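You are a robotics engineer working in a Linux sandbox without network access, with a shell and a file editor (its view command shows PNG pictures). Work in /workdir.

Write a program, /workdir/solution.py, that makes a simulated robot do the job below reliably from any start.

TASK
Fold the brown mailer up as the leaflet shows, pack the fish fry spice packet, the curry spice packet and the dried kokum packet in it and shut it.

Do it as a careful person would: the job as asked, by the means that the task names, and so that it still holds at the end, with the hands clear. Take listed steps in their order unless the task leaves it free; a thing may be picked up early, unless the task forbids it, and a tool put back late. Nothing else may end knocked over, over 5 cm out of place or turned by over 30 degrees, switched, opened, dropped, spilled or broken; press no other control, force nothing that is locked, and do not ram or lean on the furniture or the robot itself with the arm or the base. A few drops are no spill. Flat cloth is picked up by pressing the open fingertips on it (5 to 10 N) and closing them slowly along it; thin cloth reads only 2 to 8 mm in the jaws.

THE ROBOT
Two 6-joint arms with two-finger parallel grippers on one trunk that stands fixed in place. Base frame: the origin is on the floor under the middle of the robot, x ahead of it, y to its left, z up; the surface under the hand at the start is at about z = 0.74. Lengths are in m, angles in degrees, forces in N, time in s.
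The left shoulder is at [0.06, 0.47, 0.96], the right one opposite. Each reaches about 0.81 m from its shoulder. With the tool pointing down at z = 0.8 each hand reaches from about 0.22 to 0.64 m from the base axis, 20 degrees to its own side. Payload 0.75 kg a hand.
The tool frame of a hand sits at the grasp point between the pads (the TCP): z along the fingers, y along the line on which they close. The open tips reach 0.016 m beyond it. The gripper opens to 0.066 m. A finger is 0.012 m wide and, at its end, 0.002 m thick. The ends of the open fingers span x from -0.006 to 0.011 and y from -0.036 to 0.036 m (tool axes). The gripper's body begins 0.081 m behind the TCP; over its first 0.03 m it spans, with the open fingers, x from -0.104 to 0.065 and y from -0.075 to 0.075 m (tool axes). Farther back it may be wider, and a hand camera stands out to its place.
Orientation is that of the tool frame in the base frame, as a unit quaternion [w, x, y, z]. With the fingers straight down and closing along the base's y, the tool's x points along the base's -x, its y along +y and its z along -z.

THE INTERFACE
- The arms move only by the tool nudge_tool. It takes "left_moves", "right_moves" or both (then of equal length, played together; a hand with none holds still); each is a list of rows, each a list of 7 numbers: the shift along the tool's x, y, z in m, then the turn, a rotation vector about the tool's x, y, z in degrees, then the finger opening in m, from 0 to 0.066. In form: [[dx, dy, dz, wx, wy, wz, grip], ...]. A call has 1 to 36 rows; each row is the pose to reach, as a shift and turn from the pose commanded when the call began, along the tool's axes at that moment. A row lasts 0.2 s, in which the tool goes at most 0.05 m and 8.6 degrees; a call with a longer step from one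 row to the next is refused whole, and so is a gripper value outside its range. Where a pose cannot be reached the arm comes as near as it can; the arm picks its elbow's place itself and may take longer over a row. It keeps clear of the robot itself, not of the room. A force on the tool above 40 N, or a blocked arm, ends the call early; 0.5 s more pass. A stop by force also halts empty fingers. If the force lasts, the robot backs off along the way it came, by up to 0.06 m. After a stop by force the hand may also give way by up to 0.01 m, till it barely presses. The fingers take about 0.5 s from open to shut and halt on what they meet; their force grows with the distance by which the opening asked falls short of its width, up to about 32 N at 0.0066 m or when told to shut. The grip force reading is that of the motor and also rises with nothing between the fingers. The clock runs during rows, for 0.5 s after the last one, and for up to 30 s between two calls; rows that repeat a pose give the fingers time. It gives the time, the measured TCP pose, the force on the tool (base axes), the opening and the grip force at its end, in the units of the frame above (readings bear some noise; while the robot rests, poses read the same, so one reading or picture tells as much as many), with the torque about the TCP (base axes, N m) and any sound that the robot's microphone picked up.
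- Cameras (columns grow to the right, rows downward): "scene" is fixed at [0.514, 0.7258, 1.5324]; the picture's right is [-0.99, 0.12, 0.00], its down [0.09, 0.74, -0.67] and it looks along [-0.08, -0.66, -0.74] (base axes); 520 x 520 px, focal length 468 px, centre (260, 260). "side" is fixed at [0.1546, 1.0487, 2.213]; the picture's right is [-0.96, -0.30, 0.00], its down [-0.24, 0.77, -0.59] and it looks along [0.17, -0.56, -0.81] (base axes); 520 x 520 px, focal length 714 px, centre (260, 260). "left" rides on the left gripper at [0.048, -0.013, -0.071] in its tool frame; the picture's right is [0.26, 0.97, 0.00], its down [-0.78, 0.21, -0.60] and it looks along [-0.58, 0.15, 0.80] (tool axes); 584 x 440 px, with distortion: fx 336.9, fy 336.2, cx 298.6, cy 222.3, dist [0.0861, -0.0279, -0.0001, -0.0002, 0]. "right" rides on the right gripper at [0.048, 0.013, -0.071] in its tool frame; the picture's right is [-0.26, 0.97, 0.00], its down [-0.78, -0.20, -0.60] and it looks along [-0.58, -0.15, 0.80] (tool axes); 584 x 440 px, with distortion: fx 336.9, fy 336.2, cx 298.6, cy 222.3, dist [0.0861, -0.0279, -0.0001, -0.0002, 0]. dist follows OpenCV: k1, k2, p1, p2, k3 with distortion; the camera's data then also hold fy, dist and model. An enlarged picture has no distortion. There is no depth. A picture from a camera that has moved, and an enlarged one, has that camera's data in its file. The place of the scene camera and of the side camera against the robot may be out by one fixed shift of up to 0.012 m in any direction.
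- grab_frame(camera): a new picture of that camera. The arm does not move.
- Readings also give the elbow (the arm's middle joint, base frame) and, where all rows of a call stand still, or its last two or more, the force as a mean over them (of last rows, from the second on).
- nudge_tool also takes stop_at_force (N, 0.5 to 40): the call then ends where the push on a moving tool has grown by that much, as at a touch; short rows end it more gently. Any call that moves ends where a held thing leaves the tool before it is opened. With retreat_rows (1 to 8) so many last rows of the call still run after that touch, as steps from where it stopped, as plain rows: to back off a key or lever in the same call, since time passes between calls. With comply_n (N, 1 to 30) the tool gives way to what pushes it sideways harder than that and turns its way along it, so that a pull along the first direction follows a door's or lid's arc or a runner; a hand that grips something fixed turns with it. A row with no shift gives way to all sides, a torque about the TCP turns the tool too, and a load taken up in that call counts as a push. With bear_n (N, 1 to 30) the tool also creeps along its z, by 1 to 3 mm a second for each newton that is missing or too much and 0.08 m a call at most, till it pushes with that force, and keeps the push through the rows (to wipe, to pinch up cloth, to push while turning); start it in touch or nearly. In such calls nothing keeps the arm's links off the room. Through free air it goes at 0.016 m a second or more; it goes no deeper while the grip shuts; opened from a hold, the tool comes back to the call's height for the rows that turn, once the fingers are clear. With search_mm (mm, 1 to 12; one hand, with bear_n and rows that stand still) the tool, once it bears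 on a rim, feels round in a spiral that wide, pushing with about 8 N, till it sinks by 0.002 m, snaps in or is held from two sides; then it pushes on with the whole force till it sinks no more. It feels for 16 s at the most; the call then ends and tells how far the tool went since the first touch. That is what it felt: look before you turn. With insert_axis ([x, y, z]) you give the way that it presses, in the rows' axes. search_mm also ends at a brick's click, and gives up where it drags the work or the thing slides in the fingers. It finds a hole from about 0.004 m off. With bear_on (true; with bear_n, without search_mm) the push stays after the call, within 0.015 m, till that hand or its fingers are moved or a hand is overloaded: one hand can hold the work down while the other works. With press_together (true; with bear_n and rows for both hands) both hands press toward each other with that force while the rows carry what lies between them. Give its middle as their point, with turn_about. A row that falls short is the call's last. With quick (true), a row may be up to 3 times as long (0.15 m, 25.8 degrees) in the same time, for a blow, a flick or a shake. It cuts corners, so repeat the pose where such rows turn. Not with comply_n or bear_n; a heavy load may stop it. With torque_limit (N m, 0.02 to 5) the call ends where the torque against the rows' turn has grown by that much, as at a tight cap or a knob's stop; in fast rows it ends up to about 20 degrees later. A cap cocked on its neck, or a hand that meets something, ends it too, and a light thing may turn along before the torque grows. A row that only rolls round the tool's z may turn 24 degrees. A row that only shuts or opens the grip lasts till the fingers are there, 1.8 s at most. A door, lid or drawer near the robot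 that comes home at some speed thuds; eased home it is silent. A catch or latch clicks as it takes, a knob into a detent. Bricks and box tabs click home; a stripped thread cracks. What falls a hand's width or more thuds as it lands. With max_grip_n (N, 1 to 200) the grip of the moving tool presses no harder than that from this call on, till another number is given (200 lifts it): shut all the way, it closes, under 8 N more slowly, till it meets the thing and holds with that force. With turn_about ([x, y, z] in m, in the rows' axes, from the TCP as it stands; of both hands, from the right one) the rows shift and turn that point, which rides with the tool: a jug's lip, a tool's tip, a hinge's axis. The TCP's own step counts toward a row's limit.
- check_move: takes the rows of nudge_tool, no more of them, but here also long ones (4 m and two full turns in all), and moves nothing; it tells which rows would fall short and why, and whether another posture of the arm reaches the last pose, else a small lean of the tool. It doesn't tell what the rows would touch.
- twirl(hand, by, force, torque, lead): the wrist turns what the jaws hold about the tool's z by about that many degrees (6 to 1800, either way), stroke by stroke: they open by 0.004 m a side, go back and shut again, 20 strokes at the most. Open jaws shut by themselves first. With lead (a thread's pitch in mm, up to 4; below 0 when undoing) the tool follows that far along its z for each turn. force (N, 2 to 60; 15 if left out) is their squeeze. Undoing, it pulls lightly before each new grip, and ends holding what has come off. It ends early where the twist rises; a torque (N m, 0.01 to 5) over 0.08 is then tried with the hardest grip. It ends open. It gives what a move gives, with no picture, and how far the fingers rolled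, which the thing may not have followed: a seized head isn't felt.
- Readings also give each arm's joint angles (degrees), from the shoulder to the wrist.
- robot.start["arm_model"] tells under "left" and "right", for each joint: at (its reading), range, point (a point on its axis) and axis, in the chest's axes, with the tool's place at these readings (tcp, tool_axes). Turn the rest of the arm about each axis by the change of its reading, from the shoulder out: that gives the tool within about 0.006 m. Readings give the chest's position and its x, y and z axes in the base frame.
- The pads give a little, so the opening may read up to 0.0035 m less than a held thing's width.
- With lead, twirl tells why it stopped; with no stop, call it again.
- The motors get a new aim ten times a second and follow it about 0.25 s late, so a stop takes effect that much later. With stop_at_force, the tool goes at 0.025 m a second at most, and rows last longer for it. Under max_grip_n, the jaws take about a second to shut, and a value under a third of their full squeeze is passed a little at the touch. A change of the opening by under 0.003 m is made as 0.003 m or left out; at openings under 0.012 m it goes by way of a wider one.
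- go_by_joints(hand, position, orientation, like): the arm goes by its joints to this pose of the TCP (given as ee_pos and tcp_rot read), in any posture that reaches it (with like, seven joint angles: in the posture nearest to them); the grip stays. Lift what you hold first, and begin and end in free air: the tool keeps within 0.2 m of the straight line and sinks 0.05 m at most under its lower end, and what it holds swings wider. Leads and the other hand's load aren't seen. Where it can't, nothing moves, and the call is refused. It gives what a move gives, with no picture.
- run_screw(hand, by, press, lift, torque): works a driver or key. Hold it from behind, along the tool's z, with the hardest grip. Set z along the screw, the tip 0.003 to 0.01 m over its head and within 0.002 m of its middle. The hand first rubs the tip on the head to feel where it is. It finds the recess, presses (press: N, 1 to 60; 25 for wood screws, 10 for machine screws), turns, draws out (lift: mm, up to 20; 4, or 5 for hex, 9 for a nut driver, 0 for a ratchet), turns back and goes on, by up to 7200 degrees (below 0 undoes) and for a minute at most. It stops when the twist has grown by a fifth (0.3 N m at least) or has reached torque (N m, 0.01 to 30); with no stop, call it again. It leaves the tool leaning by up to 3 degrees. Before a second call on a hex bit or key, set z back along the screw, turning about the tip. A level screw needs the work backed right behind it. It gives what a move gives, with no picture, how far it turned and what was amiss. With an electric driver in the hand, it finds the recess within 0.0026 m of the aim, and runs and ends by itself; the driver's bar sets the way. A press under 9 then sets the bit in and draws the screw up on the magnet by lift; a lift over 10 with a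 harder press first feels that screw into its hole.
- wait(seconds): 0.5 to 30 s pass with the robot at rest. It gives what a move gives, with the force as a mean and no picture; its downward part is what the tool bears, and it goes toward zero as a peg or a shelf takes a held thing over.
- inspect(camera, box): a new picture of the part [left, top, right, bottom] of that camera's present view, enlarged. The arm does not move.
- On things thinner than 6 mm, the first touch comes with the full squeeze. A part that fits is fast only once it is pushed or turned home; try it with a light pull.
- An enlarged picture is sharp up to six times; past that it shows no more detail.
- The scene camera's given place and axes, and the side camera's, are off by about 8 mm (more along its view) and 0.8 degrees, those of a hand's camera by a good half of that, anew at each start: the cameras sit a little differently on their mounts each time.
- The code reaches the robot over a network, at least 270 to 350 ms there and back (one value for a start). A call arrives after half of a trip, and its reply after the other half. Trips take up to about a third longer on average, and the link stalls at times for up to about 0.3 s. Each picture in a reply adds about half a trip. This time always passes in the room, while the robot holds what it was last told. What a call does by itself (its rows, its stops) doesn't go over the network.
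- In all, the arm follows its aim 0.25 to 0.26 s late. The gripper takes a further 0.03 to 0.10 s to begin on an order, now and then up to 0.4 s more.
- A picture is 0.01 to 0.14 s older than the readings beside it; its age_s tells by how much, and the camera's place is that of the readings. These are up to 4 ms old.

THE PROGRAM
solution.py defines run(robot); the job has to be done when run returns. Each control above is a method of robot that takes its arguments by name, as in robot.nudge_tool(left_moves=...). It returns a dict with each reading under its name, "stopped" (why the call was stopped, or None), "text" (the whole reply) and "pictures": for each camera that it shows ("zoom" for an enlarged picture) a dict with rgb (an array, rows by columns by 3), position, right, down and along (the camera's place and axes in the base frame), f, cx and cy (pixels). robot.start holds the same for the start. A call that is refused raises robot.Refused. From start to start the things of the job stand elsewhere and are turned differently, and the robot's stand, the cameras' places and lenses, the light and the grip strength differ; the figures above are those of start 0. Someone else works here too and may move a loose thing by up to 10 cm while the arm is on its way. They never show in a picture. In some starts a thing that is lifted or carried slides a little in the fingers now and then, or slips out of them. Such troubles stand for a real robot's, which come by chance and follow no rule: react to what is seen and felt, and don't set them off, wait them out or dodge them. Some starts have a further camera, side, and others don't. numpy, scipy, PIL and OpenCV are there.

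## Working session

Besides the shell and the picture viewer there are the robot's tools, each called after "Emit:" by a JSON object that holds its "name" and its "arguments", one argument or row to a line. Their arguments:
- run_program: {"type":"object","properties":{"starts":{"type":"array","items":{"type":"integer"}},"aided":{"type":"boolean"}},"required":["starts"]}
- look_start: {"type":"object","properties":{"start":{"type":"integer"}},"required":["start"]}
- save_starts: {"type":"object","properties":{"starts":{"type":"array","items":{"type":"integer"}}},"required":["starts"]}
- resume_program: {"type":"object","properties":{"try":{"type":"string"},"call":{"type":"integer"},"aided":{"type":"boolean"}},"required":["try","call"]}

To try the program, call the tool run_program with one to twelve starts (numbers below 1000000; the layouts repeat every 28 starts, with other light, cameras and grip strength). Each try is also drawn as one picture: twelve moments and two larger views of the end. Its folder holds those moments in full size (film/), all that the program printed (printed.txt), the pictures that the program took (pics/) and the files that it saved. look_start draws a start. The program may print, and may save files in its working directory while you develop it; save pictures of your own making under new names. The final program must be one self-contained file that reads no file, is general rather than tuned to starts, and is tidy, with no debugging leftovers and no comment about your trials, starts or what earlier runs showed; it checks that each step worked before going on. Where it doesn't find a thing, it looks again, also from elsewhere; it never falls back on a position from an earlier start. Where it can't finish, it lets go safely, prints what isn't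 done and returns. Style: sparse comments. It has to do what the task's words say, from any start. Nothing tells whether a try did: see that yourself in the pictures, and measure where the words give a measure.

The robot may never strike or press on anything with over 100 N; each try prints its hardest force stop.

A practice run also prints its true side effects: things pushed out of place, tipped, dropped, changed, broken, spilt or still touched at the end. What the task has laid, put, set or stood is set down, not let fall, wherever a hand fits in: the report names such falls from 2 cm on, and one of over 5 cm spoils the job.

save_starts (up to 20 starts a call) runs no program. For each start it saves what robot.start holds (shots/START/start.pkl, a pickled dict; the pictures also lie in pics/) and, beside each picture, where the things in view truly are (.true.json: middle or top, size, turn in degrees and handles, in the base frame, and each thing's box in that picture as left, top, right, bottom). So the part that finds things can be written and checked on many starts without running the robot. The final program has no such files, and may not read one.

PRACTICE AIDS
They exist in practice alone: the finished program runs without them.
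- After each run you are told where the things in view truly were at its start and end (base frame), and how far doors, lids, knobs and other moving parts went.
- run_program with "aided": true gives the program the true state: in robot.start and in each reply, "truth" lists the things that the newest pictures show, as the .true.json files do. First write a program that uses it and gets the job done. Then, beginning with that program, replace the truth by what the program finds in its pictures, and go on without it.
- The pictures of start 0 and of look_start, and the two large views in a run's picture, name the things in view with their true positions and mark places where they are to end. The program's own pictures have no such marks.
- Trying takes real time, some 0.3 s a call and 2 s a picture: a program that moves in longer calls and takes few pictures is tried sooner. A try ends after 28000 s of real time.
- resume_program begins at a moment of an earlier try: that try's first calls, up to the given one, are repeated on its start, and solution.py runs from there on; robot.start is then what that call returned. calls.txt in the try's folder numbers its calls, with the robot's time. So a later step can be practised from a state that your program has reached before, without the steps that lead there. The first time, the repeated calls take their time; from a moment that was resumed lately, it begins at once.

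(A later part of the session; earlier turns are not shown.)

```bash
cd /workdir && cat src/b_model.py src/c_sight.py
```

```text
# ---------------------------------------------------------------- the mailer's shape

def die_cut():
    """Panels of the flat blank: parent, a point on the crease, its axis, outline.

    The frame's origin is the middle of the base; x runs from front to back, y to the left.
    """
    def rect(x0, x1, y0, y1):
        return [(x0, y0), (x1, y0), (x1, y1), (x0, y1)]

    panels = {
        'base': (None, None, None, rect(-0.0515, 0.0515, -0.103, 0.103)),
        'front': ('base', (-0.0515, 0), (0, 1), rect(-0.125, -0.0515, -0.1, 0.1)),
        'back': ('base', (0.0515, 0), (0, -1), rect(0.0515, 0.125, -0.1, 0.1)),
        'lid': ('back', (0.125, 0), (0, -1), rect(0.125, 0.224, -0.0924, 0.0924)),
        'tuck': ('lid', (0.224, 0), (0, -1), [(0.224, -0.088), (0.272, -0.088), (0.286, -0.082), (0.292, -0.068),
                                              (0.292, 0.068), (0.286, 0.082), (0.272, 0.088), (0.224, 0.088)]),
    }
    ear = [(0.0545, 0.1), (0.1225, 0.1), (0.1225, 0.12), (0.105, 0.148), (0.0545, 0.148)]
    for n, s in (('l', 1), ('r', -1)):
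        for name, parent, outline in (
                ('fe', 'front', [(-x, y) for x, y in ear]),
                ('be', 'back', ear),
                ('out', 'base', rect(-0.053, 0.053, 0.1032, 0.1763)),
                ('top', n + 'out', rect(-0.049, 0.049, 0.1763, 0.1833)),
                ('in', n + 'top', [(-0.049, 0.1833), (0.049, 0.1833), (0.0465, 0.2555), (-0.0465, 0.2555)]),
                ('wing', 'lid', [(0.127, 0.0924), (0.217, 0.0924), (0.194, 0.156), (0.17, 0.155), (0.143, 0.126)])):
            panels[n + name] = (parent, (0, s * outline[0][1]), (s, 0), [(x, s * y) for x, y in outline])
    return panels


PANELS = die_cut()
HALF = 0.0015


def frames(angles):
    """Turn and shift of each panel, for crease angles in degrees."""
    result = {'base': (np.eye(3), UP * HALF)}
    for name, (parent, point, axis, _) in PANELS.items():
        if parent:
            axes, shift = result[parent]
            turn, point = rot(np.radians(angles.get(name, 0)) * np.array([*axis, 0])), np.array([*point, 0])
            result[name] = (axes @ turn, shift + axes @ (point - turn @ point))
    return result


def on(angles, name, x, y, z=0.0):
    """Where a point of the flat blank gets to."""
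    axes, shift = frames(angles)[name]
    return axes @ [x, y, z] + shift


# ---------------------------------------------------------------- fitting shapes to pictures

class Picture:
    """A camera picture as brightness and warmth of colour, with the dark robot masked out."""

    def __init__(self, shot):
        self.rgb = shot['rgb']
        self.place = np.array(shot['position'], float)
        self.axes = np.column_stack([shot['right'], shot['down'], shot['along']])
        self.focal = np.array([shot['f'], shot.get('fy', shot['f'])])
        self.centre = np.array([shot['cx'], shot['cy']]) - 0.5
        self.bend = shot.get('dist', (0, 0))[:2]
        self.logs = np.log(cv2.GaussianBlur(self.rgb.astype(np.float32), (0, 0), 0.7) + 4)
        self.light = self.logs.mean(2)
        self.warm = self.logs[..., 0] - self.logs[..., 2]
        dark = (self.light < np.percentile(self.light, 75) - 0.9).astype(np.uint8)
        dark = cv2.morphologyEx(dark, cv2.MORPH_OPEN, np.ones((7, 7)))
        self.free = 1 - cv2.dilate(dark, np.ones((9, 9))).astype(np.float32)

    def pixels(self, points):
        """Where points given in the camera's axes appear."""
        flat = points[..., :2] / np.maximum(points[..., 2:], 1e-3)
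        square = np.minimum((flat ** 2).sum(-1, keepdims=True), 1.5)
        return flat * (1 + self.bend[0] * square + self.bend[1] * square ** 2) * self.focal + self.centre

    def hide(self, points):
        """Mask out a solid whose corners are given in the camera's axes."""
        hull = cv2.convexHull(self.pixels(points).round().astype(np.int32))
        cv2.fillConvexPoly(self.free, hull, 0)
        cv2.polylines(self.free, [hull], True, 0, 7)

    def sample(self, layer, pixels):
        flat = pixels.reshape(len(pixels), -1, 2).astype(np.float32)
        values = cv2.remap(layer, flat[..., 0], flat[..., 1], cv2.INTER_LINEAR)
        return values.reshape(pixels.shape[:-1] + layer.shape[2:])

    def across(self, ends, normals, offsets, *layers):
        """Mean profiles of the layers across line pieces."""
        line = ends[:, :1] + (ends[:, 1:] - ends[:, :1]) * np.linspace(0, 1, 9)[:, None]
        grid = line[:, :, None] + (offsets[..., None] * normals[:, None])[:, None]
        return [self.sample(layer, grid).mean(1) for layer in layers]


def drop(profiles, width):
    """Height of a downward step at each place of the profiles."""
    return -2.5 * width * gaussian_filter1d(profiles, width, axis=1, order=1)


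def dip(profiles, width):
    return 2.8 * width ** 2 * gaussian_filter1d(profiles, width, axis=1, order=2)


def peaks(scores, offsets, count=5):
    """Offsets and heights of each profile's highest peaks."""
    before, here, after = scores[:, :-2], scores[:, 1:-1], scores[:, 2:]
    heights = np.where((here > before) & (here >= after) & (before > 0) & (after > 0), here, 0)
    places = offsets[:, 1:-1] + (offsets[:, 1:2] - offsets[:, :1]) * (before - after) / np.minimum(
        2 * (before - 2 * here + after), -1e-6)
    best = np.argsort(-heights, 1)[:, :count]
    return np.take_along_axis(places, best, 1), np.take_along_axis(heights, best, 1)


def associate(slopes, places, odds, noise, mean, cov, beam=60):
    """Kalman filter over the pieces that follows the likeliest choices among their peaks."""
    means, covs, scores = mean[None], cov[None], np.zeros(1)
    for i in np.argsort(-odds.max(1) ** 2 / (odds.sum(1) + 1)):
        gains = covs @ slopes[i]
        spread = (gains @ slopes[i] + noise[i] ** 2)[:, None]
        errors = places[i] - (means @ slopes[i])[:, None]
        options = np.log(odds[i] + 1e-9) - errors ** 2 / (2 * spread) - np.log(2 * np.pi * spread) / 2
        options = np.column_stack([options, np.full(len(means), MISSED)])
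        settled = spread < 4 * noise[i] ** 2
        options[settled & (options < options.max(1, keepdims=True))] = -np.inf
        options += scores[:, None]
        best = np.argsort(-options.ravel())[:beam]
        parent, choice = np.divmod(best[options.ravel()[best] > options.max() - 25], options.shape[1])
        step = gains[parent] / spread[parent] * (choice < odds.shape[1])[:, None]
        means = means[parent] + step * errors[parent, choice % odds.shape[1]][:, None]
        covs = covs[parent] - step[:, :, None] * gains[parent][:, None]
        scores = options[parent, choice]
    return means[0], covs[0], scores[0]


MISSED = -0.7


def fit(picture, shape, mean, cov, limit=60, rounds=3):
    """Improve an estimate so that the shape's lines lie on those of the picture.

    shape(x) picks line pieces and returns a function that gives their ends in the camera's axes,
    a point on the inner side of each, and a function that rates profiles across them.
    """
    x, result = mean, (mean, cov, 0.0)
    for turn in range(rounds):
        ends_at, inner, rate = shape(x)
        points = ends_at(x)
        ends = picture.pixels(points)
        middle, run = ends.mean(1), ends[:, 1] - ends[:, 0]
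        length = np.linalg.norm(run, axis=1)
        normals = run[:, ::-1] * [1, -1] / (length[:, None] + 1e-9)
        normals *= np.where(((picture.pixels(inner) - middle) * normals).sum(1) > 0, -1, 1)[:, None]
        slopes = np.column_stack([((picture.pixels(ends_at(x + 1e-5 * e)).mean(1) - middle) * normals).sum(1) / 1e-5
                                  for e in np.eye(len(x))])
        doubt = np.sqrt(((slopes @ cov) * slopes).sum(1))
        reach = np.clip(3 * doubt, 5, limit) if turn < rounds - 1 else np.full(len(doubt), 5)
        spacing = np.clip(0.0008 * picture.focal[0] / np.maximum(points[:, :, 2].mean(1), 0.02), 1, 2.5)
        offsets = spacing[:, None] * np.arange(-reach.max() - 6, reach.max() + 7)
        scores, worth, noise = rate(ends, normals, offsets)
        scores = scores * (np.abs(offsets) < (reach + 3 * spacing)[:, None])
        places, heights = peaks(scores, offsets)
        odds = worth[:, None] * np.minimum(heights, 1.3) ** 2 * np.minimum(length / 15, 1)[:, None]
        use = (points[:, :, 2].min(1) > 0.03) & (length > 4) & (odds.max(1) > 0.5)
        if not use.any():
            break
        step, after, score = associate(slopes[use], places[use], odds[use], (noise * spacing)[use], mean - x, cov)
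        picture.shown = ends, normals, use, places, odds, slopes @ step  #dev
        x = x + step
        result = x, after, score
    return result


def cut_lines():
    """Short pieces of the blank's edges and creases: panel, both ends, outward direction, is a crease."""
    pieces = []
    for index, (name, (_, _, _, outline)) in enumerate(PANELS.items()):
        corners = np.array(outline)
        hinges = [(np.array(point), np.array(axis)) for other, (parent, point, axis, _) in PANELS.items()
                  if parent and name in (other, parent)]
        for a, b in zip(corners, np.roll(corners, -1, 0)):
            length = np.linalg.norm(b - a)
            way = (b - a) / length
            out = way[::-1] * [1, -1]
            out *= np.sign(out @ (a - corners.mean(0)))
            crease = [i for i, (point, axis) in enumerate(hinges) if abs(axis @ out) < 1e-6 and abs((a - point) @ out) < 1e-3]
            if length < 0.018 or crease and (name == 'base' or crease[0] > 0):
                continue
            cuts = np.linspace(0.003, length - 0.003, max(1, round(length / 0.024)) + 1)
            pieces += [(index, [a + way * s, a + way * t], out, bool(crease)) for s, t in zip(cuts, cuts[1:])]
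    base = list(PANELS).index('base')
    pieces += [(base, [(-0.009, y), (0.009, y)], (0, np.sign(y)), True) for y in (SLOT, -SLOT)]
    panel, ends, out, crease = map(np.array, zip(*pieces))
    return panel, np.pad(ends, ((0, 0), (0, 0), (0, 1))), np.pad(out, ((0, 0), (0, 1))), crease


SLOT = 0.0972
LINES = cut_lines()


def depths(rays, axes, shifts):
    """How far along the rays, in their own lengths, each panel is met."""
    result = np.full((len(PANELS), len(rays)), np.inf)
    for i, (_, _, _, outline) in enumerate(PANELS.values()):
        t = (shifts[i] @ axes[i][:, 2]) / (rays @ axes[i][:, 2] + 1e-12)
        local = ((rays * t[:, None] - shifts[i]) @ axes[i])[:, None, :2] - outline
        sides = np.roll(outline, -1, 0) - np.array(outline)
        turns = np.sign(sides[:, 0] * local[..., 1] - sides[:, 1] * local[..., 0])
        inside = (np.abs(turns.sum(1)) == len(outline)) & (t > 0)
        result[i, inside] = t[inside]
    return result


def mailer_shape(picture, placed):
    """The mailer's visible lines; placed(x) gives each panel's axes and shift in the camera's axes."""
    def shape(x):
        panel, ends, out, crease = LINES
        axes, shifts = placed(x)
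        middle = np.einsum('nij,nj->ni', axes[panel], ends.mean(1)) + shifts[panel]
        outward = np.einsum('nij,nj->ni', axes[panel], out)
        facing = -np.sign((axes[panel][:, :, 2] * middle).sum(1))
        rim = ((outward * middle).sum(1) < 0) & ~crease
        ends = ends + (np.where(rim, -facing, facing) * HALF)[:, None, None] * UP
        distance = np.linalg.norm(middle, axis=1)
        seen = depths(middle, axes, shifts).min(0) > 1 - 0.005 / distance
        backed = np.isfinite(depths(middle + outward * 0.004, axes, shifts).min(0))[seen]
        panel, ends, crease = panel[seen], ends[seen], crease[seen]

        def ends_at(y):
            axes, shifts = placed(y)
            return np.einsum('nij,nkj->nki', axes[panel], ends) + shifts[panel][:, None]

        def rate(pixels, normals, offsets):
            light, warm, free = picture.across(pixels, normals, offsets, picture.light, picture.warm, picture.free)
            outline = drop(warm, 1.6) / 0.18
            line = dip(light, 1.8) / np.where(crease, 0.06, 0.15)[:, None]
            step = np.abs(drop(light, 1.2)) / 0.2
            scores = np.where(crease[:, None], line, np.where(backed[:, None], np.maximum(line, step), outline))
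            scores = scores * (minimum_filter1d(free, 5, axis=1) > 0.8)
            return scores, np.where(crease | backed, 15, 40), np.where(backed & ~crease, 1.3, 0.9)

        return ends_at, (middle - outward * 0.004)[seen], rate
    return shape


def finger_edge(side, front, outer, back):
    """Point on one of an open finger's four long edges, so far back from its tip, in the tool's axes."""
    return [0.0075 + 0.215 * back if front else -0.002 - 0.346 * back,
            side * (0.0357 + 0.4 * back if outer else 0.033 + 0.092 * back), 0.016 - back]


def finger_shape(picture, seen):
    """The outline of the open fingers; seen(x, points) takes points from the tool's axes to the camera's."""
    ends = []
    for side in (1, -1):
        ends += [[finger_edge(side, edge, edge, back + step) for step in (0.001, 0.008)]
                 for edge in (True, False) for back in (0, 0.008, 0.016, 0.024)]
        ends += [[(x + step, side * 0.033, 0.016) for step in (0, 0.0038)] for x in (-0.001, 0.0028)]
    ends = np.array(ends)
    back = 0.02 - ends[:, :, 2].mean(1)
    inner = np.column_stack([np.full(len(ends), 0.003), np.sign(ends[:, 0, 1]) * (0.034 + 0.2 * back), 0.016 - back])

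    def rate(pixels, normals, offsets):
        light, = picture.across(pixels, normals, offsets, picture.light)
        within = ((pixels > 3) & (pixels < np.array(picture.light.shape[::-1]) - 4)).all((1, 2))
        return -drop(light, 1.0) / 0.7 * within[:, None], np.full(len(light), 60), np.full(len(light), 0.8)

    return lambda x: (lambda y: seen(y, ends), seen(x, inner), rate)


def find_blank(picture, place, axes):
    """The place and turn at which the flat blank's outline best matches a picture."""
    cell, first = 0.004, np.array([-0.2, -0.5])
    grid = np.stack(np.meshgrid(*(a + cell * np.arange(330) for a in first), [TABLE], indexing='ij'), -1)[:, :, 0]
    local = (grid - place) @ axes
    pixels = picture.pixels(local)
    warm = cv2.GaussianBlur(picture.sample(picture.warm, pixels), (0, 0), 1.5)
    free = cv2.erode(picture.sample(picture.free, pixels), np.ones((5, 5))) * (local[..., 2] > 0.1)
    slope = np.stack(np.gradient(warm), -1)
    slope *= (free / np.maximum(np.linalg.norm(slope, axis=-1), 0.025))[..., None]
    slope = cv2.GaussianBlur(slope, (0, 0), 1)
    _, ends, out, crease = LINES
    flat = [np.array(a) for a in zip(*frames({}).values())]
    bare = ~crease & np.isinf(depths(ends.mean(1) + out * 0.004 - UP, flat[0], flat[1] - UP).min(0))
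    best = (-np.inf, None)
    for yaw in range(-75, 76, 3):
        scores = np.zeros((170, 170))
        for point, normal in zip(ends.mean(1)[bare] @ rot_z(yaw).T, out[bare] @ rot_z(yaw).T):
            i, j = 80 + np.round(point[:2] / cell).astype(int)
            scores -= slope[i:i + 170, j:j + 170] @ normal[:2]
        if scores.max() > best[0]:
            best = (scores.max(), [*(first + cell * (80 + np.array(np.unravel_index(scores.argmax(), scores.shape)))), yaw])
    return best[1]


class Scene:
    """One joint estimate of the arms' and cameras' errors, the mailer's place and its creases' angles."""

    CREASES = list(PANELS)[1:]
    ARM = [0.4, 0.4, 0.5, 2.5, 2.5, 2.5] + [0.0025] * 3 + [0.005] * 3 + [0.005] * 3
    JITTER = [0.0006] * 3 + [0.002] * 3
    POSE = slice(30, 33)

    def __init__(self, rig):
        self.rig = rig
        self.cov = np.diag(self.ARM * 2 + [1, 1, 90] + [0.2] * len(self.CREASES)) ** 2
        self.x = np.zeros(len(self.cov))
        self.mounted = set()

    @property
    def pose(self):
        return self.x[self.POSE].copy()

    @property
    def angles(self):
        return dict(zip(self.CREASES, self.x[33:]))

    def assume(self, index, value, doubt):
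        self.x[index] = value
        self.cov[index] = self.cov[:, index] = 0
        self.cov[index, index] = doubt ** 2

    def expect(self, doubt, **angles):
        for name, angle in angles.items():
            self.assume(33 + self.CREASES.index(name), angle, doubt)

    def expect_pose(self, pose=None, shift=0.006, turn=2.5):
        for i, (value, doubt) in enumerate(zip(self.pose if pose is None else pose, (shift, shift, turn))):
            self.assume(30 + i, value, doubt)

    def camera(self, arm, picture):
        """Functions of the estimate: the camera's place and axes in the tool's frame and in the room."""
        p, axes = arm.reading()
        place, turned = axes.T @ (picture.place - p), axes.T @ picture.axes
        first = 0 if arm.side > 0 else 15

        def on_tool(x):
            return place + x[first + 9:first + 12], rot(x[first + 12:first + 15]) @ turned

        def in_room(x):
            (p, axes), (c, view) = arm.read(x[first:first + 9]), on_tool(x)
            jitter = np.r_[x[len(self.x):], np.zeros(6)]
            return p + axes @ c + jitter[:3], rot(jitter[3:6]) @ axes @ view

        return on_tool, in_room

    def snap(self, arm):
        """Take a picture with the fingers open; the first ones also show how the camera sits on the hand."""
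        picture = Picture(self.rig.robot.grab_frame(camera=arm.name)['pictures'][arm.name])
        on_tool, in_room = self.camera(arm, picture)

        def seen(x, points):
            place, axes = on_tool(x)
            return (points - place) @ axes

        if arm not in self.mounted:
            x, cov, score = fit(picture, finger_shape(picture, seen), self.x, self.cov)
            note(f'fingers {score:.0f}')  #dev
            if score > 25:
                self.x, self.cov = x, cov
                self.mounted.add(arm)
        for side in (1, -1):
            picture.hide(seen(self.x, np.array([finger_edge(side, front, outer, back) for front in (True, False)
                                                for outer in (True, False) for back in (0, 0.055)])))
        return picture, in_room

    def look(self, arm, search=False, needed=15):
        """Fit the mailer to a new picture from this hand, and tell whether it was made out."""
        picture, in_room = self.snap(arm)
        if search:
            self.expect_pose(find_blank(picture, *in_room(self.x)), 0.03, 4)

        def placed(x):
            place, axes = in_room(x)
            turn, origin = rot_z(x[32]), np.array([x[30], x[31], TABLE])
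            turns, shifts = map(np.array, zip(*frames(dict(zip(self.CREASES, x[33:]))).values()))
            return axes.T @ turn @ turns, (shifts @ turn.T + origin - place) @ axes

        n = len(self.x)
        BEFORE.append(dict(x=self.x.copy(), cov=self.cov.copy(), shot=len(SHOTS) - 1))  #dev
        x, cov, score = fit(picture, mailer_shape(picture, placed), np.r_[self.x, np.zeros(6)],
                            block_diag(self.cov, np.diag(self.JITTER) ** 2), 25 if search else 60)
        self.picture, self.score = picture, score  #dev
        if score >= needed:
            self.x, self.cov = x[:n], cov[:n, :n]
            self.rig.left.error, self.rig.right.error = x[:9], x[15:24]
        self.report(arm)  #dev
        return score >= needed
```

```bash
cd /workdir && cat src/m_steps.py src/z_dev.py mk.sh nt lg tools/dry.py tools/sv.py tools/v.py
```

```text
# ---------------------------------------------------------------- the job

class Job:
    """Points and leans are given in the mailer's frame for the left hand, and are mirrored for the right."""

    def __init__(self, robot):
        self.rig = Rig(robot)
        self.left, self.right = self.rig.left, self.rig.right
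        self.scene = Scene(self.rig)

    def place(self, point, pose=None):
        x, y, yaw = self.scene.pose if pose is None else pose
        return np.array([x, y, TABLE]) + rot_z(yaw) @ point

    def towards(self, arm, vector):
        return rot_z(self.scene.pose[2]) @ (np.array(vector, float) * [1, arm.side, 1])

    def at(self, arm, point, lean, grip=0.0, finger=0):
        """Pose with one fingertip, or the middle between both, at a point."""
        mirror = np.diag([1, arm.side, 1])
        axes = rot_z(self.scene.pose[2]) @ mirror @ (tool(*lean) if np.ndim(lean) == 1 else lean) @ mirror
        return self.place(mirror @ point) - axes @ (TIP + [0, arm.side * finger * grip / 2, 0]), axes, grip

    def view(self, arm, point, heading, slant, distance):
        """Pose from which the hand's camera sees a point between the open fingers."""
        p, axes, _ = self.at(arm, point, (heading, slant - 27))
        sight = np.array([-0.455, 0.117 * arm.side, 0.883])
        p = p + axes @ (TIP - sight * distance - [0.048, -0.013 * arm.side, -0.071])
        wrist = (p - axes[:, 2] * arm.HAND - arm.shoulder) * [1, 1, 0]
        span = np.linalg.norm(wrist)
        farthest = np.sqrt(0.58 ** 2 - (p[2] - axes[2, 2] * arm.HAND - arm.shoulder[2]) ** 2)
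        return p - wrist * max(0, 1 - farthest / span), axes, OPEN

    def look(self, arm, *view, **options):
        if view:
            arm.travel(self.view(arm, *view))
        return self.scene.look(arm, **options)

    def press(self, poses, force):
        """Bring hands down on what lies at their poses and keep them pressing: {arm: pose}."""
        poses = {arm: (p + UP * lowest(axes), axes, grip) for arm, (p, axes, grip) in poses.items()}
        self.rig.go({arm: [(p + UP * 0.008, *rest)] for arm, (p, *rest) in poses.items()})
        self.rig.go({arm: [pose] for arm, pose in poses.items()}, push=-UP * force, step=0.004)
        for _ in range(3):
            gaps = {arm: max(0, arm.aim[0][2] - arm.read()[0][2]) for arm in poses}
            if max(gaps.values()) < 0.002:
                return
            self.rig.go({arm: [arm.shifted(-UP * gap)] for arm, gap in gaps.items()}, push=-UP * force)

    def hold(self, arm, point, lean, force=20):
        pose = self.at(arm, point, lean)
        arm.travel((pose[0] + UP * 0.09, *pose[1:]))
        self.press({arm: pose}, force)

    def leave(self, *arms, height=0.1):
        self.rig.go({arm: [(arm.read()[0] + UP * z, *arm.aim[1:]) for z in (0, 0.004, height)] for arm in arms})

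    def slide(self, goal, left_pins, right_pins, bear=False):
        """Pin flat parts of the mailer with both hands and move it to goal (x, y, yaw)."""
        steps = np.linspace(self.scene.pose, goal, 5)
        paths = {}
        for arm, pins in ((self.left, left_pins), (self.right, right_pins)):
            for pin in pins:
                path = [arm.pointing(self.place([*pin, 2 * HALF], step)) for step in steps]
                if all(p[0] > 0.25 and arm.solve(p, axes) is not None for p, axes, _ in path):
                    paths[arm] = path
                    break
            else:
                raise Trouble('the mailer is out of reach')
        self.rig.travel({arm: (path[0][0] + UP * 0.09, *path[0][1:]) for arm, path in paths.items()})
        self.press({arm: path[0] for arm, path in paths.items()}, 9)
        paths = {arm: [(p + UP * (arm.read()[0][2] - path[0][0][2] - lowest(path[0][1]) + lowest(axes)), axes, grip)
                       for p, axes, grip in path] for arm, path in paths.items()}
        if bear:
            self.rig.play({arm: (arm.sent, arm.rows(path[1:], -9 * UP, step=0.01)) for arm, path in paths.items()}, bear_n=6)
            self.leave(*paths)
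            for arm in paths: arm.jump(arm.aim)
            self.scene.expect_pose(goal, 0.03, 8)
            return
        for i in range(1, 5):
            ways = {arm: (path[i][0] - path[i - 1][0]) * [1, 1, 0] for arm, path in paths.items()}
            push = {arm: 9 * (0.55 * way / (np.linalg.norm(way) + 0.002) - UP) for arm, way in ways.items()}
            if i == 1: self.rig.go({arm: path[:1] for arm, path in paths.items()}, push=push)
            self.rig.go({arm: path[i:i + 1] for arm, path in paths.items()}, push=push, step=0.015)
        self.mark('slid')  #dev
        self.leave(*paths)
        self.scene.expect_pose(goal, 0.03, 8)

    def pry(self, arm, edge, heading, length, angle, roll=-90, force=9, skew=0):
        """Press an open fingertip against the free edge of a flat panel and lift it by friction."""
        lean, finger = (heading, 10, roll), -np.sign(roll)
        inward = rot_z(heading)[:, 0]
        edge = np.array([*edge, 0])
        outside = edge - inward * 0.008
        arm.travel(self.at(arm, outside + UP * 0.07, lean, OPEN, finger))
        self.press({arm: self.at(arm, outside, lean, OPEN, finger)}, 5)
        aside, inward = self.towards(arm, np.cross(UP, inward) * skew * force), self.towards(arm, inward)
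        p, axes, _ = self.at(arm, edge, lean, OPEN, finger)
        p[2] = arm.read()[0][2]
        arm.go((p, axes, OPEN), push=inward * force + aside - UP * 3, step=0.004)
        p = arm.read()[0]
        arm.aim, start, rows = (p, axes, OPEN), arm.sent, []
        for a in np.radians(np.arange(7, angle + 1, 7)):
            rows += arm.rows([(p + length * (inward * (1 - np.cos(a)) + UP * np.sin(a)), axes, OPEN)],
                             push=force * (inward * np.cos(a) - UP * np.sin(a)) + aside)
        self.rig.play({arm: (start, rows)})
        self.mark('pried')  #dev
        arm.go(arm.shifted(-inward * 0.004), arm.shifted(-inward * 0.03 + UP * 0.01))

    def find(self):
        self.scene.expect_pose((0.35, 0.18, 0), 0.1, 30)
        self.right.jump((np.array([0.3, -0.2, 1.0]), tool(45), OPEN))
        self.left.jump(self.view(self.left, (0.04, 0, 0), -35, 25, 0.42))
        self.look(self.left, search=True)
        self.look(self.left, (0.05, 0, 0), -80, 50, 0.3)
        self.look(self.left, (0.08, 0.03, 0), 0, 40, 0.26)
        self.left.travel(self.view(self.left, (0.05, 0, 0), -60, 45, 0.4))
        yaw = self.scene.pose[2]
        self.look(self.right, (0.03, 0.05, 0), yaw - 90, 55, 0.3)
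        self.look(self.right, (0.03, 0.08, 0), yaw - 35, 45, 0.27)

    def square_up(self):
        goal = (np.clip(self.scene.pose[0], 0.31, 0.345), 0.25, 0)
        for g, bear in ((goal, False), ((0.33, 0.17, 15), True), (goal, True), (goal, False)):
            if np.abs((self.scene.pose - g) / [0.012, 0.012, 4]).max() < 1: continue
            self.slide(g, [(0.175, 0.12), (0.09, 0.12), (0, 0.14)], [(0, -0.215), (0, -0.14), (0.088, -0.12), (0, -0.07)], bear)
            self.left.travel(self.view(self.left, (0.08, 0.05, 0), -50, 35, 0.32))
            self.look(self.left, search=True)
            self.mark(f'slide {g} {bear}')

    def by_wing(self, back, lid, wing, grip=0.0):
        """Pose of the left hand that pinches the left wing, for these crease angles."""
        axes, shift = frames({'back': back, 'lid': lid, 'lwing': wing})['lwing']
        return self.at(self.left, axes @ [0.18, 0.12, 0] + shift, axes @ tool(-90 - max(0, back + lid - 30) / 2, 90, -90), grip)

    def raise_back(self):
        arm = self.left
        self.hold(self.right, (-0.02, 0.065, 0.003), (-58, 42, 0))
        self.scene.expect_pose(None, 0.003, 1)
        self.look(arm)
        self.pry(arm, (0.182, 0.1555), -90, 0.0631, 49, force=8, skew=-0.45)
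        self.scene.expect(12, lwing=15)
        self.scene.expect_pose(None, 0.003, 1)
        self.look(arm, (0.16, 0.1, 0), -40, 45, 0.2)
        p, axes, grip = self.by_wing(0, 0, 45, 0.04)
        away = self.towards(arm, (0, 0.045, 0))
        arm.travel((p + away + UP * 0.04, axes, grip))
        arm.go((p + away, axes, grip), (p, axes, grip), step=0.015)
        arm.go((p, axes, 0.0), dwell=0.4)
        self.mark('pinched')  #dev
        for angles in ((20, 7, 40), (45, 10, 30), (70, 5, 20), (40, 0, 25), (14, -12, 36), (40, -38, 32), (80, -50, 20),
                       (110, -55, 10), (130, -60, 0), (145, -62, -10)):
            arm.go(self.by_wing(*angles), step=0.02)
            self.mark(str(angles))  #dev
        zoom(self)  #dev
        arm.go(arm.aim, dwell=6)
        self.mark('held')  #dev
        arm.go(*(self.by_wing(*angles) for angles in ((120, -55, -10), (100, -45, -10), (87, -35, -5))), step=0.02)
        arm.go(arm.shifted(grip=0.04))
        arm.go(arm.shifted(self.towards(arm, (0, 0.07, 0.03))))
        self.scene.expect(10, back=86, lid=-35, lwing=0)
        self.scene.expect_pose()
        self.leave(self.right)
        self.look(arm, (0.05, 0.03, 0.06), -60, 55, 0.3)
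        zoom(self)  #dev

    STAGES = (find, square_up, raise_back)
import pickle, sys, traceback, base64
np.set_printoptions(precision=4,suppress=True,linewidth=200)
LOG=open('log.txt','w'); NOTE=open('notes.txt','w'); SHOTS=[]; CALLS=[]; T={}; SEEN=[]; BEFORE=[]; CHECK={}
SHORT={'front wall':'front','back wall':'back','lid':'lid','tuck flap':'tuck'}
for _s in('left','right'): SHORT.update({f'{_s} {a}':_s[0]+b for a,b in(('front ear','fe'),('back ear','be'),('outer wall','out'),('wall top','top'),('inner wall','in'),('lid wing','wing'))})
KNOWN={'stopped','text','clock','chest position','chest axes','pictures','truth','stops so far'}
def say(*a): print(*a,file=LOG,flush=True)
def note(*a): say('##',*a); print(*a,file=NOTE,flush=True)
def absorb(r):
    if r.get('truth'): SEEN[:]=[]
    for t in r.get('truth') or []:
        n=t['name'].replace('brown mailer ',''); n=SHORT.get(n,n); T[n]=t; SEEN.append(n)
def tangles(): return ' '.join('%s=%.0f'%(n,T[n]['now']) for n in sorted(SEEN) if abs(T[n].get('now',0))>1.5)
def tframe():
    m=T['brown mailer']; return np.array([*m['centre'][:2],TABLE]),(m['yaw']+90+90)%180-90
def tbox(): return '%.0f %.0f %.0f %.0f/%.0f'%(*(np.array(T['brown mailer']['centre'])-[0,0,.7415])*1e3,tframe()[1],T['brown mailer'].get('tilt',0)) if 'brown mailer' in SEEN else ''
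class Spy:
    def __init__(s,robot): s.r=robot; s.start=robot.start; s.Refused=robot.Refused; s.last=robot.start; absorb(robot.start)
    def __getattr__(s,name):
        def call(**k):
            r=getattr(s.r,name)(**k); absorb(r); d={a:b for a,b in r.items() if a not in('pictures','text')}; d['call']=(name,k); CALLS.append(d)
            if 'left_ee_pos' in r: s.last=d
            for p in r.get('pictures',{}).values(): SHOTS.append(dict(cam=k.get('camera'),box=k.get('box'),pic=p,r={a:b for a,b in s.last.items() if a!='pictures'},n=len(CALLS),T={n:T[n] for n in SEEN}))
            return r
        return call
def _log(s,arms):
    r=s.state
    for a in arms: say(len(CALLS),'%.0fs'%r['clock'],a.name[0],(a.read()[0]*1e3).round().astype(int),((a.read()[0]-a.aim[0])*1e3).round().astype(int),'F',a.force().round().astype(int),'w%.1f'%(a.width()*1e3),r['stopped'] or '',*[f'{k}: {v}' for k,v in r.items() if k not in KNOWN and not k.startswith(('left','right'))],'|',tbox(),tangles())
Rig.log=_log
def _mark(s,tag,cam=None):
    if cam: s.rig.robot.grab_frame(camera=cam)
    note(len(CALLS),tag,'|',tbox(),tangles())
Job.mark=_mark
def _report(s,arm):
    d=(s.pose-[*tframe()[0][:2],tframe()[1]])*[1e3,1e3,1] if 'brown mailer' in SEEN else s.pose*[1e3,1e3,1]; sd=np.sqrt(np.diag(s.cov))[33:]
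    A=[f"{n}={a:.0f}"+(f"({T[n]['now']:.0f})" if n in SEEN else '')+('?'*int(e>3)) for (n,a),e in zip(s.angles.items(),sd) if abs(a)>2.5 or n in SEEN and abs(T[n]['now'])>2.5]
    note(len(CALLS),'look',arm.name[0],'%.0f'%s.score,'%.0f %.0f %.1f'%tuple(d),*A)
Scene.report=_report
def zoom(job,cam='side',size=.22):
    P=job.pics; cam=cam if cam in P else 'scene'; c=P[cam]; d=job.place([0,0,.06])-c['position']; z=d@c['along']; u=c['f']*(d@c['right'])/z+c['cx']; v=c['f']*(d@c['down'])/z+c['cy']; w=min(250,c['f']*size/z)
    u=np.clip(u,w,520-w); v=np.clip(v,w,520-w); job.rig.robot.inspect(camera=cam,box=[int(u-w),int(v-w),int(u+w),int(v+w)])
def _plain(o): return {k:v for k,v in vars(o).items() if k not in('rig','scene','left','right','picture','mounted','robot')}
def checkpoint(j,name):
    st={k:v for k,v in j.rig.state.items() if k not in('pictures','text','truth','arm_model')}
    CHECK[name]=pickle.dumps(dict(n=len(CALLS),job=_plain(j),scene=_plain(j.scene),left=_plain(j.left),right=_plain(j.right),state=st,mounted=[a.name for a in j.scene.mounted]))
    pickle.dump(CHECK,open('check.pkl','wb')); note(len(CALLS),'%.0fs'%st['clock'],'>>',name)
def run(robot):
    try:
        spy=Spy(robot); stages=[f for f in Job.STAGES]; names=[f.__name__ for f in stages]; first=0
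        if RESUME:
            c=pickle.loads(base64.b64decode(RESUME[1])); spy.start=spy.last=c['state']; j=Job(spy); first=names.index(RESUME[0]); CALLS.extend([None]*c['n'])
            for o,k in((j,'job'),(j.scene,'scene'),(j.left,'left'),(j.right,'right')): vars(o).update(c[k])
            j.scene.mounted={getattr(j,h) for h in c['mounted']}
        else: j=Job(spy); j.pics={k:{a:b for a,b in p.items() if a!='rgb'} for k,p in robot.start['pictures'].items()}
        for f in stages[first:]:
            checkpoint(j,f.__name__)
            if f.__name__==STOP: break
            f(j)
        else: checkpoint(j,'end')
    except Exception as e:
        note('FAILED',repr(e)[:200],[(f.name,f.lineno) for f in traceback.extract_tb(e.__traceback__)][1:]); print('FAILED',repr(e)[:100])
    finally: pickle.dump(SHOTS,open('shots.pkl','wb')); pickle.dump(CALLS,open('log.pkl','wb')); pickle.dump(BEFORE,open('before.pkl','wb'))
#!/usr/bin/env python3
# ./mk.sh [stop=STAGE] [from=RUNPREFIX:CHECKPOINT[:STAGE]]
import sys,glob,pickle,base64,ast
o=dict(a.split('=') for a in sys.argv[1:]); s=''.join(open(f).read() for f in sorted(glob.glob('/workdir/src/*.py'))); R=None
if 'from' in o:
    r,c,*st=o['from'].split(':'); d=sorted(glob.glob(f'/workdir/runs/{r}*'))[-1]; b=pickle.load(open(d+'/check.pkl','rb'))[c]; R=((st or [c])[0],base64.b64encode(b).decode()); print('resume',d.split('/')[-1],'call',pickle.loads(b)['n'])
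s+=f'STOP={o.get("stop")!r}\nRESUME={R!r}\n'; ast.parse(s); open('/workdir/solution.py','w').write(s)
#!/bin/bash
for d in $(ls -d /workdir/runs/${1}* | tail -${2:-1}); do echo "== $(basename $d)"; sed 's/  */ /g; s/\[ /[/g; s/ \]/]/g; s/\b0\./\./g' $d/notes.txt | cut -c1-260; done
#!/bin/bash
d=$(ls -d /workdir/runs/* | tail -1); [ -n "$2" ] && d=$(ls -d /workdir/runs/$2* | tail -1)
tail -n +${1:-1} $d/log.txt | sed 's/  */ /g; s/\[ /[/g; s/ \]/]/g; s/\b0\./\./g' | cut -c1-300
import sys,pickle,json,glob,os,numpy as np
sys.path.insert(0,'/workdir/tools')
from b import *
class Fake:
    class Refused(Exception): pass
    def __init__(s,n):
        s.start=pickle.load(open(f'/workdir/shots/{n}/start.pkl','rb'))
        s.T={t['name']:t for f in glob.glob(f'/workdir/shots/{n}/pics/*.true.json') for t in json.load(open(f))['things']}
        s.c={h:(np.array(s.start[h+'_ee_pos']),quatR(s.start[h+'_tcp_rot'])) for h in SIDE}; s.w={h:.066 for h in SIDE}; s.n=0; s.t=0; s.job=None
    def rep(s):
        r=dict(s.start); s.n+=1; r['stopped']=None; r['clock']=s.t
        for h in SIDE:
            a=getattr(s.job,h); p,R,w=a.aim; x,y,z,k=Rot.from_matrix(R).as_quat()
            r[h+'_ee_pos']=list(p); r[h+'_tcp_rot']=[k,x,y,z]; r[h+'_width']=max(w,.002); r[h+'_joint angles']=list(np.insert(a.q,2,0))
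        return r
    def nudge_tool(s,left_moves=None,right_moves=None,**k):
        m=left_moves or right_moves; s.t+=len(m)*.2+.85; assert len(m)<=36
        return s.rep()
    def go_by_joints(s,hand,**k):
        s.t+=2; a=getattr(s.job,hand); a.aim=(*a.links(a.q)[:2],a.aim[2]); return s.rep()
    def wait(s,seconds): s.t+=seconds; return s.rep()
    def grab_frame(s,camera): s.t+=.5; return {'pictures':{camera:s.start['pictures'][camera]}}
    def inspect(s,camera,box): return s.grab_frame(camera)
def dry(n,hook=None):
    os.makedirs('/tmp/dry',exist_ok=True); os.chdir('/tmp/dry'); f=Fake(n); G={}
    exec(compile(open('/workdir/solution.py').read(),'solution.py','exec'),G); G['RESUME']=None
    init=G['Job'].__init__
    def i2(s,r): init(s,r); f.job=s
    G['Job'].__init__=i2
    def look(s,arm,search=False,**k):
        f.t+=.8
        if search: m=f.T['brown mailer']; s.expect_pose((*m['centre'][:2],(m['yaw']+180)%180-90))
        s.cov*=1e-4
        return True
    G['Scene'].look=look; G['print']=lambda *a,**k:print(*a,**k) if 'file' in k else None
    if hook: hook(G,f)
    G['run'](f); t=open('notes.txt').read()
    L=[l.strip() for l in open('log.txt') if l.startswith('LEAN')]
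    return f,(t[t.find('FAILED'):].strip() if 'FAILED' in t else '')+(f' {len(L)}x '+max(L,key=lambda l:float(l.split()[2])) if L else '')
if __name__=='__main__':
    K=set()
    for n in (range(28) if sys.argv[1]=='all' else map(int,sys.argv[1:])):
        f,e=dry(n)
        k=e[e.find("[('"):][:60] if 'FAILED' in e else e[4:16]
        if e and k not in K or sys.argv[1]!='all' or n==0: K.add(k); print(n,f.n,'calls %.0f s'%f.t,e)
import pickle,sys,glob; sys.path.insert(0,'/workdir/tools')
from mont import mont
from PIL import Image
d=sorted(glob.glob('/workdir/runs/*'))[-1] if sys.argv[1]=='l' else glob.glob('/workdir/runs/%03d_*'%int(sys.argv[1]))[0]
S=pickle.load(open(d+'/shots.pkl','rb'))
cols=int(sys.argv[2]); w=int(sys.argv[3])
if len(sys.argv)>4: S=eval(sys.argv[4])
ims=[]
for s in S:
    im=Image.fromarray(s['pic']['rgb']); k=min(584/im.width,500/im.height); im=im.resize((int(im.width*k),int(im.height*k))); B=Image.new('RGB',(584,500)); B.paste(im); ims.append(B)
mont(ims,'/workdir/view/m1.png',cols,w,[f"{s.get('n','')} {s['cam']}" for s in S])
import sys,pickle,glob,time,json; sys.path.insert(0,'/workdir/tools')
for f in sorted(glob.glob('/workdir/src/[a-x]*.py')): exec(compile(open(f).read(),f,'exec'))
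from PIL import Image
from mont import mont
np.set_printoptions(precision=4,suppress=True,linewidth=200)
def shots(tag): return pickle.load(open(sorted(glob.glob(f'/workdir/runs/{tag}*'))[-1]+'/shots.pkl','rb'))
def draw(pic,k=2):
    im=cv2.resize(pic.rgb,None,fx=k,fy=k); ends,nr,use,pl,odds,pred=pic.shown
    for e,n,u,p,o,d in zip(ends,nr,use,pl,odds,pred):
        if np.abs(e).max()>2000: continue
        hit=u and (np.abs(p-d)<2.5)[o>1].any(); a,b=((e+n*d+.5)*k).astype(int)
        cv2.line(im,tuple(a),tuple(b),(0,255,0) if hit else (255,0,0) if u else (0,80,255),1)
    return Image.fromarray(im)
def truth(n):
    return {t['name']:t for f in glob.glob(f'/workdir/shots/{n}/pics/*.true.json') for t in json.load(open(f))['things']}
BEFORE=[]; SHOTS=[]
def note(*a): pass
Scene.report=lambda s,a:None
class Replay:
    def __init__(s,state): s.start=state; s.shot=None
    def grab_frame(s,camera): return {'pictures':{camera:s.shot}}
```

```bash
cd /workdir && ls runs | tail -8; ./nt 020 2; ./lg 55 020_start3 | head -40; ls runs/020_start3* ; head -20 runs/020_start3*/calls.txt; tail -3 runs/020_start3*/calls.txt
```

```text
017_start12
017_start3
018_start12
018_start3
019_start12
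019_start3
020_start12
020_start3
== 020_start12
0 0s >> find
fingers 46
3 look l 120 9 1 .5
5 look l 109 13 -1 -.5
7 look l 108 15 -2 -.4
fingers 28
10 look r 132 13 -1 -.6
12 look r 110 13 -0 -.6
12 18s >> square_up
20 slid | 305 234 0 1/0 
23 look l 128 12 2 -.6
23 slide (np.float64(.31), .25, 0) False | 304 236 0 1/0 
32 look l 133 13 2 .0
32 slide (.33, .17, 15) True | 313 196 0 9/0 
41 look l 133 12 3 -.7
41 slide (np.float64(.31), .25, 0) True | 305 233 0 4/0 
49 slid | 301 247 0 1/0 
52 look l 124 12 3 .0
52 slide (np.float64(.31), .25, 0) False | 299 248 0 0/0 
52 79s >> raise_back
56 look l 137 12 3 .0
61 pried | 299 248 -1 0/0 lwing=49
64 look l 54 12 2 -.1 lwing=22(21)
67 pinched | 299 248 -1 0/0 lwing=45
68 (20, 7, 40) | 299 248 -1 0/0 back=18 lid=9 lwing=40
69 (45, 10, 30) | 298 248 0 0/0 back=46 lid=6 lwing=30
70 (70, 5, 20) | 298 248 0 0/0 back=69 lid=4 lwing=20
71 (40, 0, 25) | 299 248 -1 0/0 back=39 lid=3 lwing=25
72 (14, -12, 36) | 299 248 -1 0/0 back=11 lid=-4 lwing=36
73 (40, -38, 32) | 298 248 -1 1/0 back=31 lid=-23 lwing=33
74 (80, -50, 20) | 295 249 0 3/0 back=62 lid=-22 lwing=21
75 (110, -55, 10) | 294 249 -1 4/0 back=84 lid=-23 lwing=12
76 (130, -60, 0) | 293 249 -1 4/0 back=109 lid=-37 lwing=-2
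77 (145, -62, -10) | 294 249 -1 4/0 back=132 lid=-49 lwing=-15 rwing=-8
79 held | 294 249 -1 4/0 back=133 lid=-50 lwing=-15 rwing=-10
85 look l 88 15 2 -.3 back=73(70) lid=-28(-25) lwing=-6(3)
86 135s >> end
== 020_start3
0 0s >> find
fingers 45
3 look l 234 -10 -10 -.3
5 look l 143 -9 -10 -.8
7 look l 98 -8 -10 -.5
fingers 48
10 look r 167 1 -2 .8
12 look r 148 1 -1 .6
12 18s >> square_up
20 slid | 357 233 0 6/0 
23 look l 137 1 -1 -.2
23 slide (np.float64(.345), .25, 0) False | 357 234 0 7/0 
32 look l 131 1 -1 -.2
32 slide (.33, .17, 15) True | 336 195 0 12/0 
41 look l 137 2 0 .3
41 slide (np.float64(.345), .25, 0) True | 345 233 0 3/0 
49 slid | 348 249 0 0/0 
52 look l 138 2 -0 -.2
52 slide (np.float64(.345), .25, 0) False | 347 250 -1 0/0 
52 79s >> raise_back
56 look l 145 2 -1 -.2
61 pried | 348 249 -1 -1/0 
64 look l 46 1 0 .3
67 pinched | 348 249 -1 -1/0 
68 (20, 7, 40) | 348 249 -1 -1/0 
69 (45, 10, 30) | 348 249 -1 -1/0 
70 (70, 5, 20) | 348 249 -1 -1/0 
71 (40, 0, 25) | 348 249 -1 -1/0 
72 (14, -12, 36) | 348 249 -1 -1/0 
73 (40, -38, 32) | 348 249 -1 -1/0 
74 (80, -50, 20) | 348 249 -1 -1/0 
75 (110, -55, 10) | 348 249 -1 -1/0 
76 (130, -60, 0) | 348 249 -1 -1/0 
77 (145, -62, -10) | 348 249 -1 -1/0 
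79 held | 348 249 -1 -1/0 
85 look l 42 1 0 .3 back=89(-0) lid=-35
86 137s >> end
33 52s r [381 -18 851] [2 1 2] F [0 0 2] w0.0 | 336 195 0 12/0 
34 54s l [481 348 769] [-3 1 1] F [1 0 2] w0.0 | 336 195 0 12/0 
34 54s r [378 -20 770] [-1 -1 2] F [0 0 1] w0.0 | 336 195 0 12/0 
35 55s l [479 349 759] [-5 2 -1] F [-4 1 15] w0.0 | 336 195 0 12/0 
35 55s r [376 -22 761] [-3 -3 1] F [-3 -5 18] w0.0 | 336 195 0 12/0 
36 58s l [514 369 760] [-6 -1 1] F [-3 1 5] w0.0 | 346 234 0 3/0 
36 58s r [347 19 762] [4 -13 0] F [-1 -6 6] w0.0 | 346 234 0 3/0 
37 60s l [513 369 870] [-1 0 9] F [0 1 -2] w0.0 | 345 233 0 3/0 
37 60s r [345 15 871] [-1 -4 9] F [0 0 -2] w0.0 | 345 233 0 3/0 
38 61s l [516 368 870] [2 -1 10] F [-2 0 0] w0.0 | 345 233 0 3/0 
39 62s r [348 18 876] [1 0 15] F [-2 -3 0] w0.0 | 345 233 0 3/0 
40 64s l [323 383 936] [-2 2 0] F [3 0 0] w66.1 | 345 233 0 3/0 
## 41 look l 137 2 0 .3
## 41 slide (np.float64(.345), .25, 0) True | 345 233 0 3/0 
42 67s l [515 370 852] [0 7 2] F [-3 0 1] w0.0 | 345 233 0 3/0 
42 67s r [359 13 848] [2 -3 -1] F [-3 -2 2] w0.0 | 345 233 0 3/0 
43 68s l [515 368 770] [0 5 2] F [0 0 0] w0.0 | 345 233 0 3/0 
43 68s r [359 13 769] [2 -2 1] F [0 1 1] w0.0 | 345 233 0 3/0 
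44 70s l [511 368 760] [-4 5 0] F [0 0 12] w0.0 | 345 233 0 3/0 
44 70s r [358 12 761] [1 -4 1] F [-2 -3 18] w0.0 | 345 233 0 3/0 
45 71s l [511 369 760] [-3 6 0] F [-4 0 11] w0.0 | 345 234 0 3/0 
45 71s r [357 12 762] [0 -3 0] F [0 -6 8] w0.0 | 345 234 0 3/0 
46 72s l [514 371 760] [-2 7 0] F [-6 0 11] w0.0 | 345 240 0 2/0 
46 72s r [351 19 761] [-3 -1 0] F [-1 -9 14] w0.0 | 345 240 0 2/0 
47 73s l [517 373 760] [0 6 0] F [-8 -1 13] w0.0 | 347 243 0 1/0 
47 73s r [350 21 762] [0 -2 0] F [-1 -8 14] w0.0 | 347 243 0 1/0 
48 74s l [519 374 760] [1 6 0] F [-6 -1 12] w0.0 | 348 246 0 1/0 
48 74s r [348 24 762] [2 -3 0] F [0 -9 13] w0.0 | 348 246 0 1/0 
49 75s l [521 376 760] [1 6 0] F [-3 0 10] w0.0 | 348 249 0 0/0 
49 75s r [346 28 762] [3 -4 0] F [0 -9 13] w0.0 | 348 249 0 0/0 
## 49 slid | 348 249 0 0/0 
50 77s l [522 374 860] [1 -2 0] F [-1 1 -2] w0.0 | 347 250 -1 0/0 
50 77s r [350 28 862] [4 0 0] F [1 0 -2] w0.0 | 347 250 -1 0/0 
51 79s l [323 381 937] [-2 0 1] F [4 -1 0] w65.5 | 347 250 -1 0/0 
## 52 look l 138 2 -0 -.2
## 52 slide (np.float64(.345), .25, 0) False | 347 250 -1 0/0 
## 52 79s >> raise_back
53 82s r [322 179 846] [-2 1 -1] F [-1 -6 1] w0.0 | 347 250 -1 0/0 
54 83s r [323 177 766] [-1 0 -2] F [-2 -6 2] w0.0 | 347 250 -1 0/0 
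55 84s r [323 176 762] [-1 -2 2] F [4 10 19] w0.0 | 347 250 -1 0/0 
before.pkl
calls.txt
check.pkl
film
film.png
log.pkl
log.txt
notes.txt
pics
printed.txt
shots.pkl
solution.py
1 1.6 s go_by_joints
2 3.4 s go_by_joints
3 3.9 s grab_frame
4 6.7 s nudge_tool
5 7.1 s grab_frame
6 10.1 s nudge_tool
7 10.5 s grab_frame
8 12.9 s nudge_tool
9 14.7 s nudge_tool
10 15.2 s grab_frame
11 17.9 s nudge_tool
12 18.3 s grab_frame
13 21.0 s nudge_tool
14 22.6 s nudge_tool
15 24.1 s nudge_tool
16 25.2 s nudge_tool
17 26.7 s nudge_tool
18 28.3 s nudge_tool
19 29.9 s nudge_tool
20 31.5 s nudge_tool
84 137.4 s nudge_tool
85 137.8 s grab_frame
86 138.6 s inspect
```

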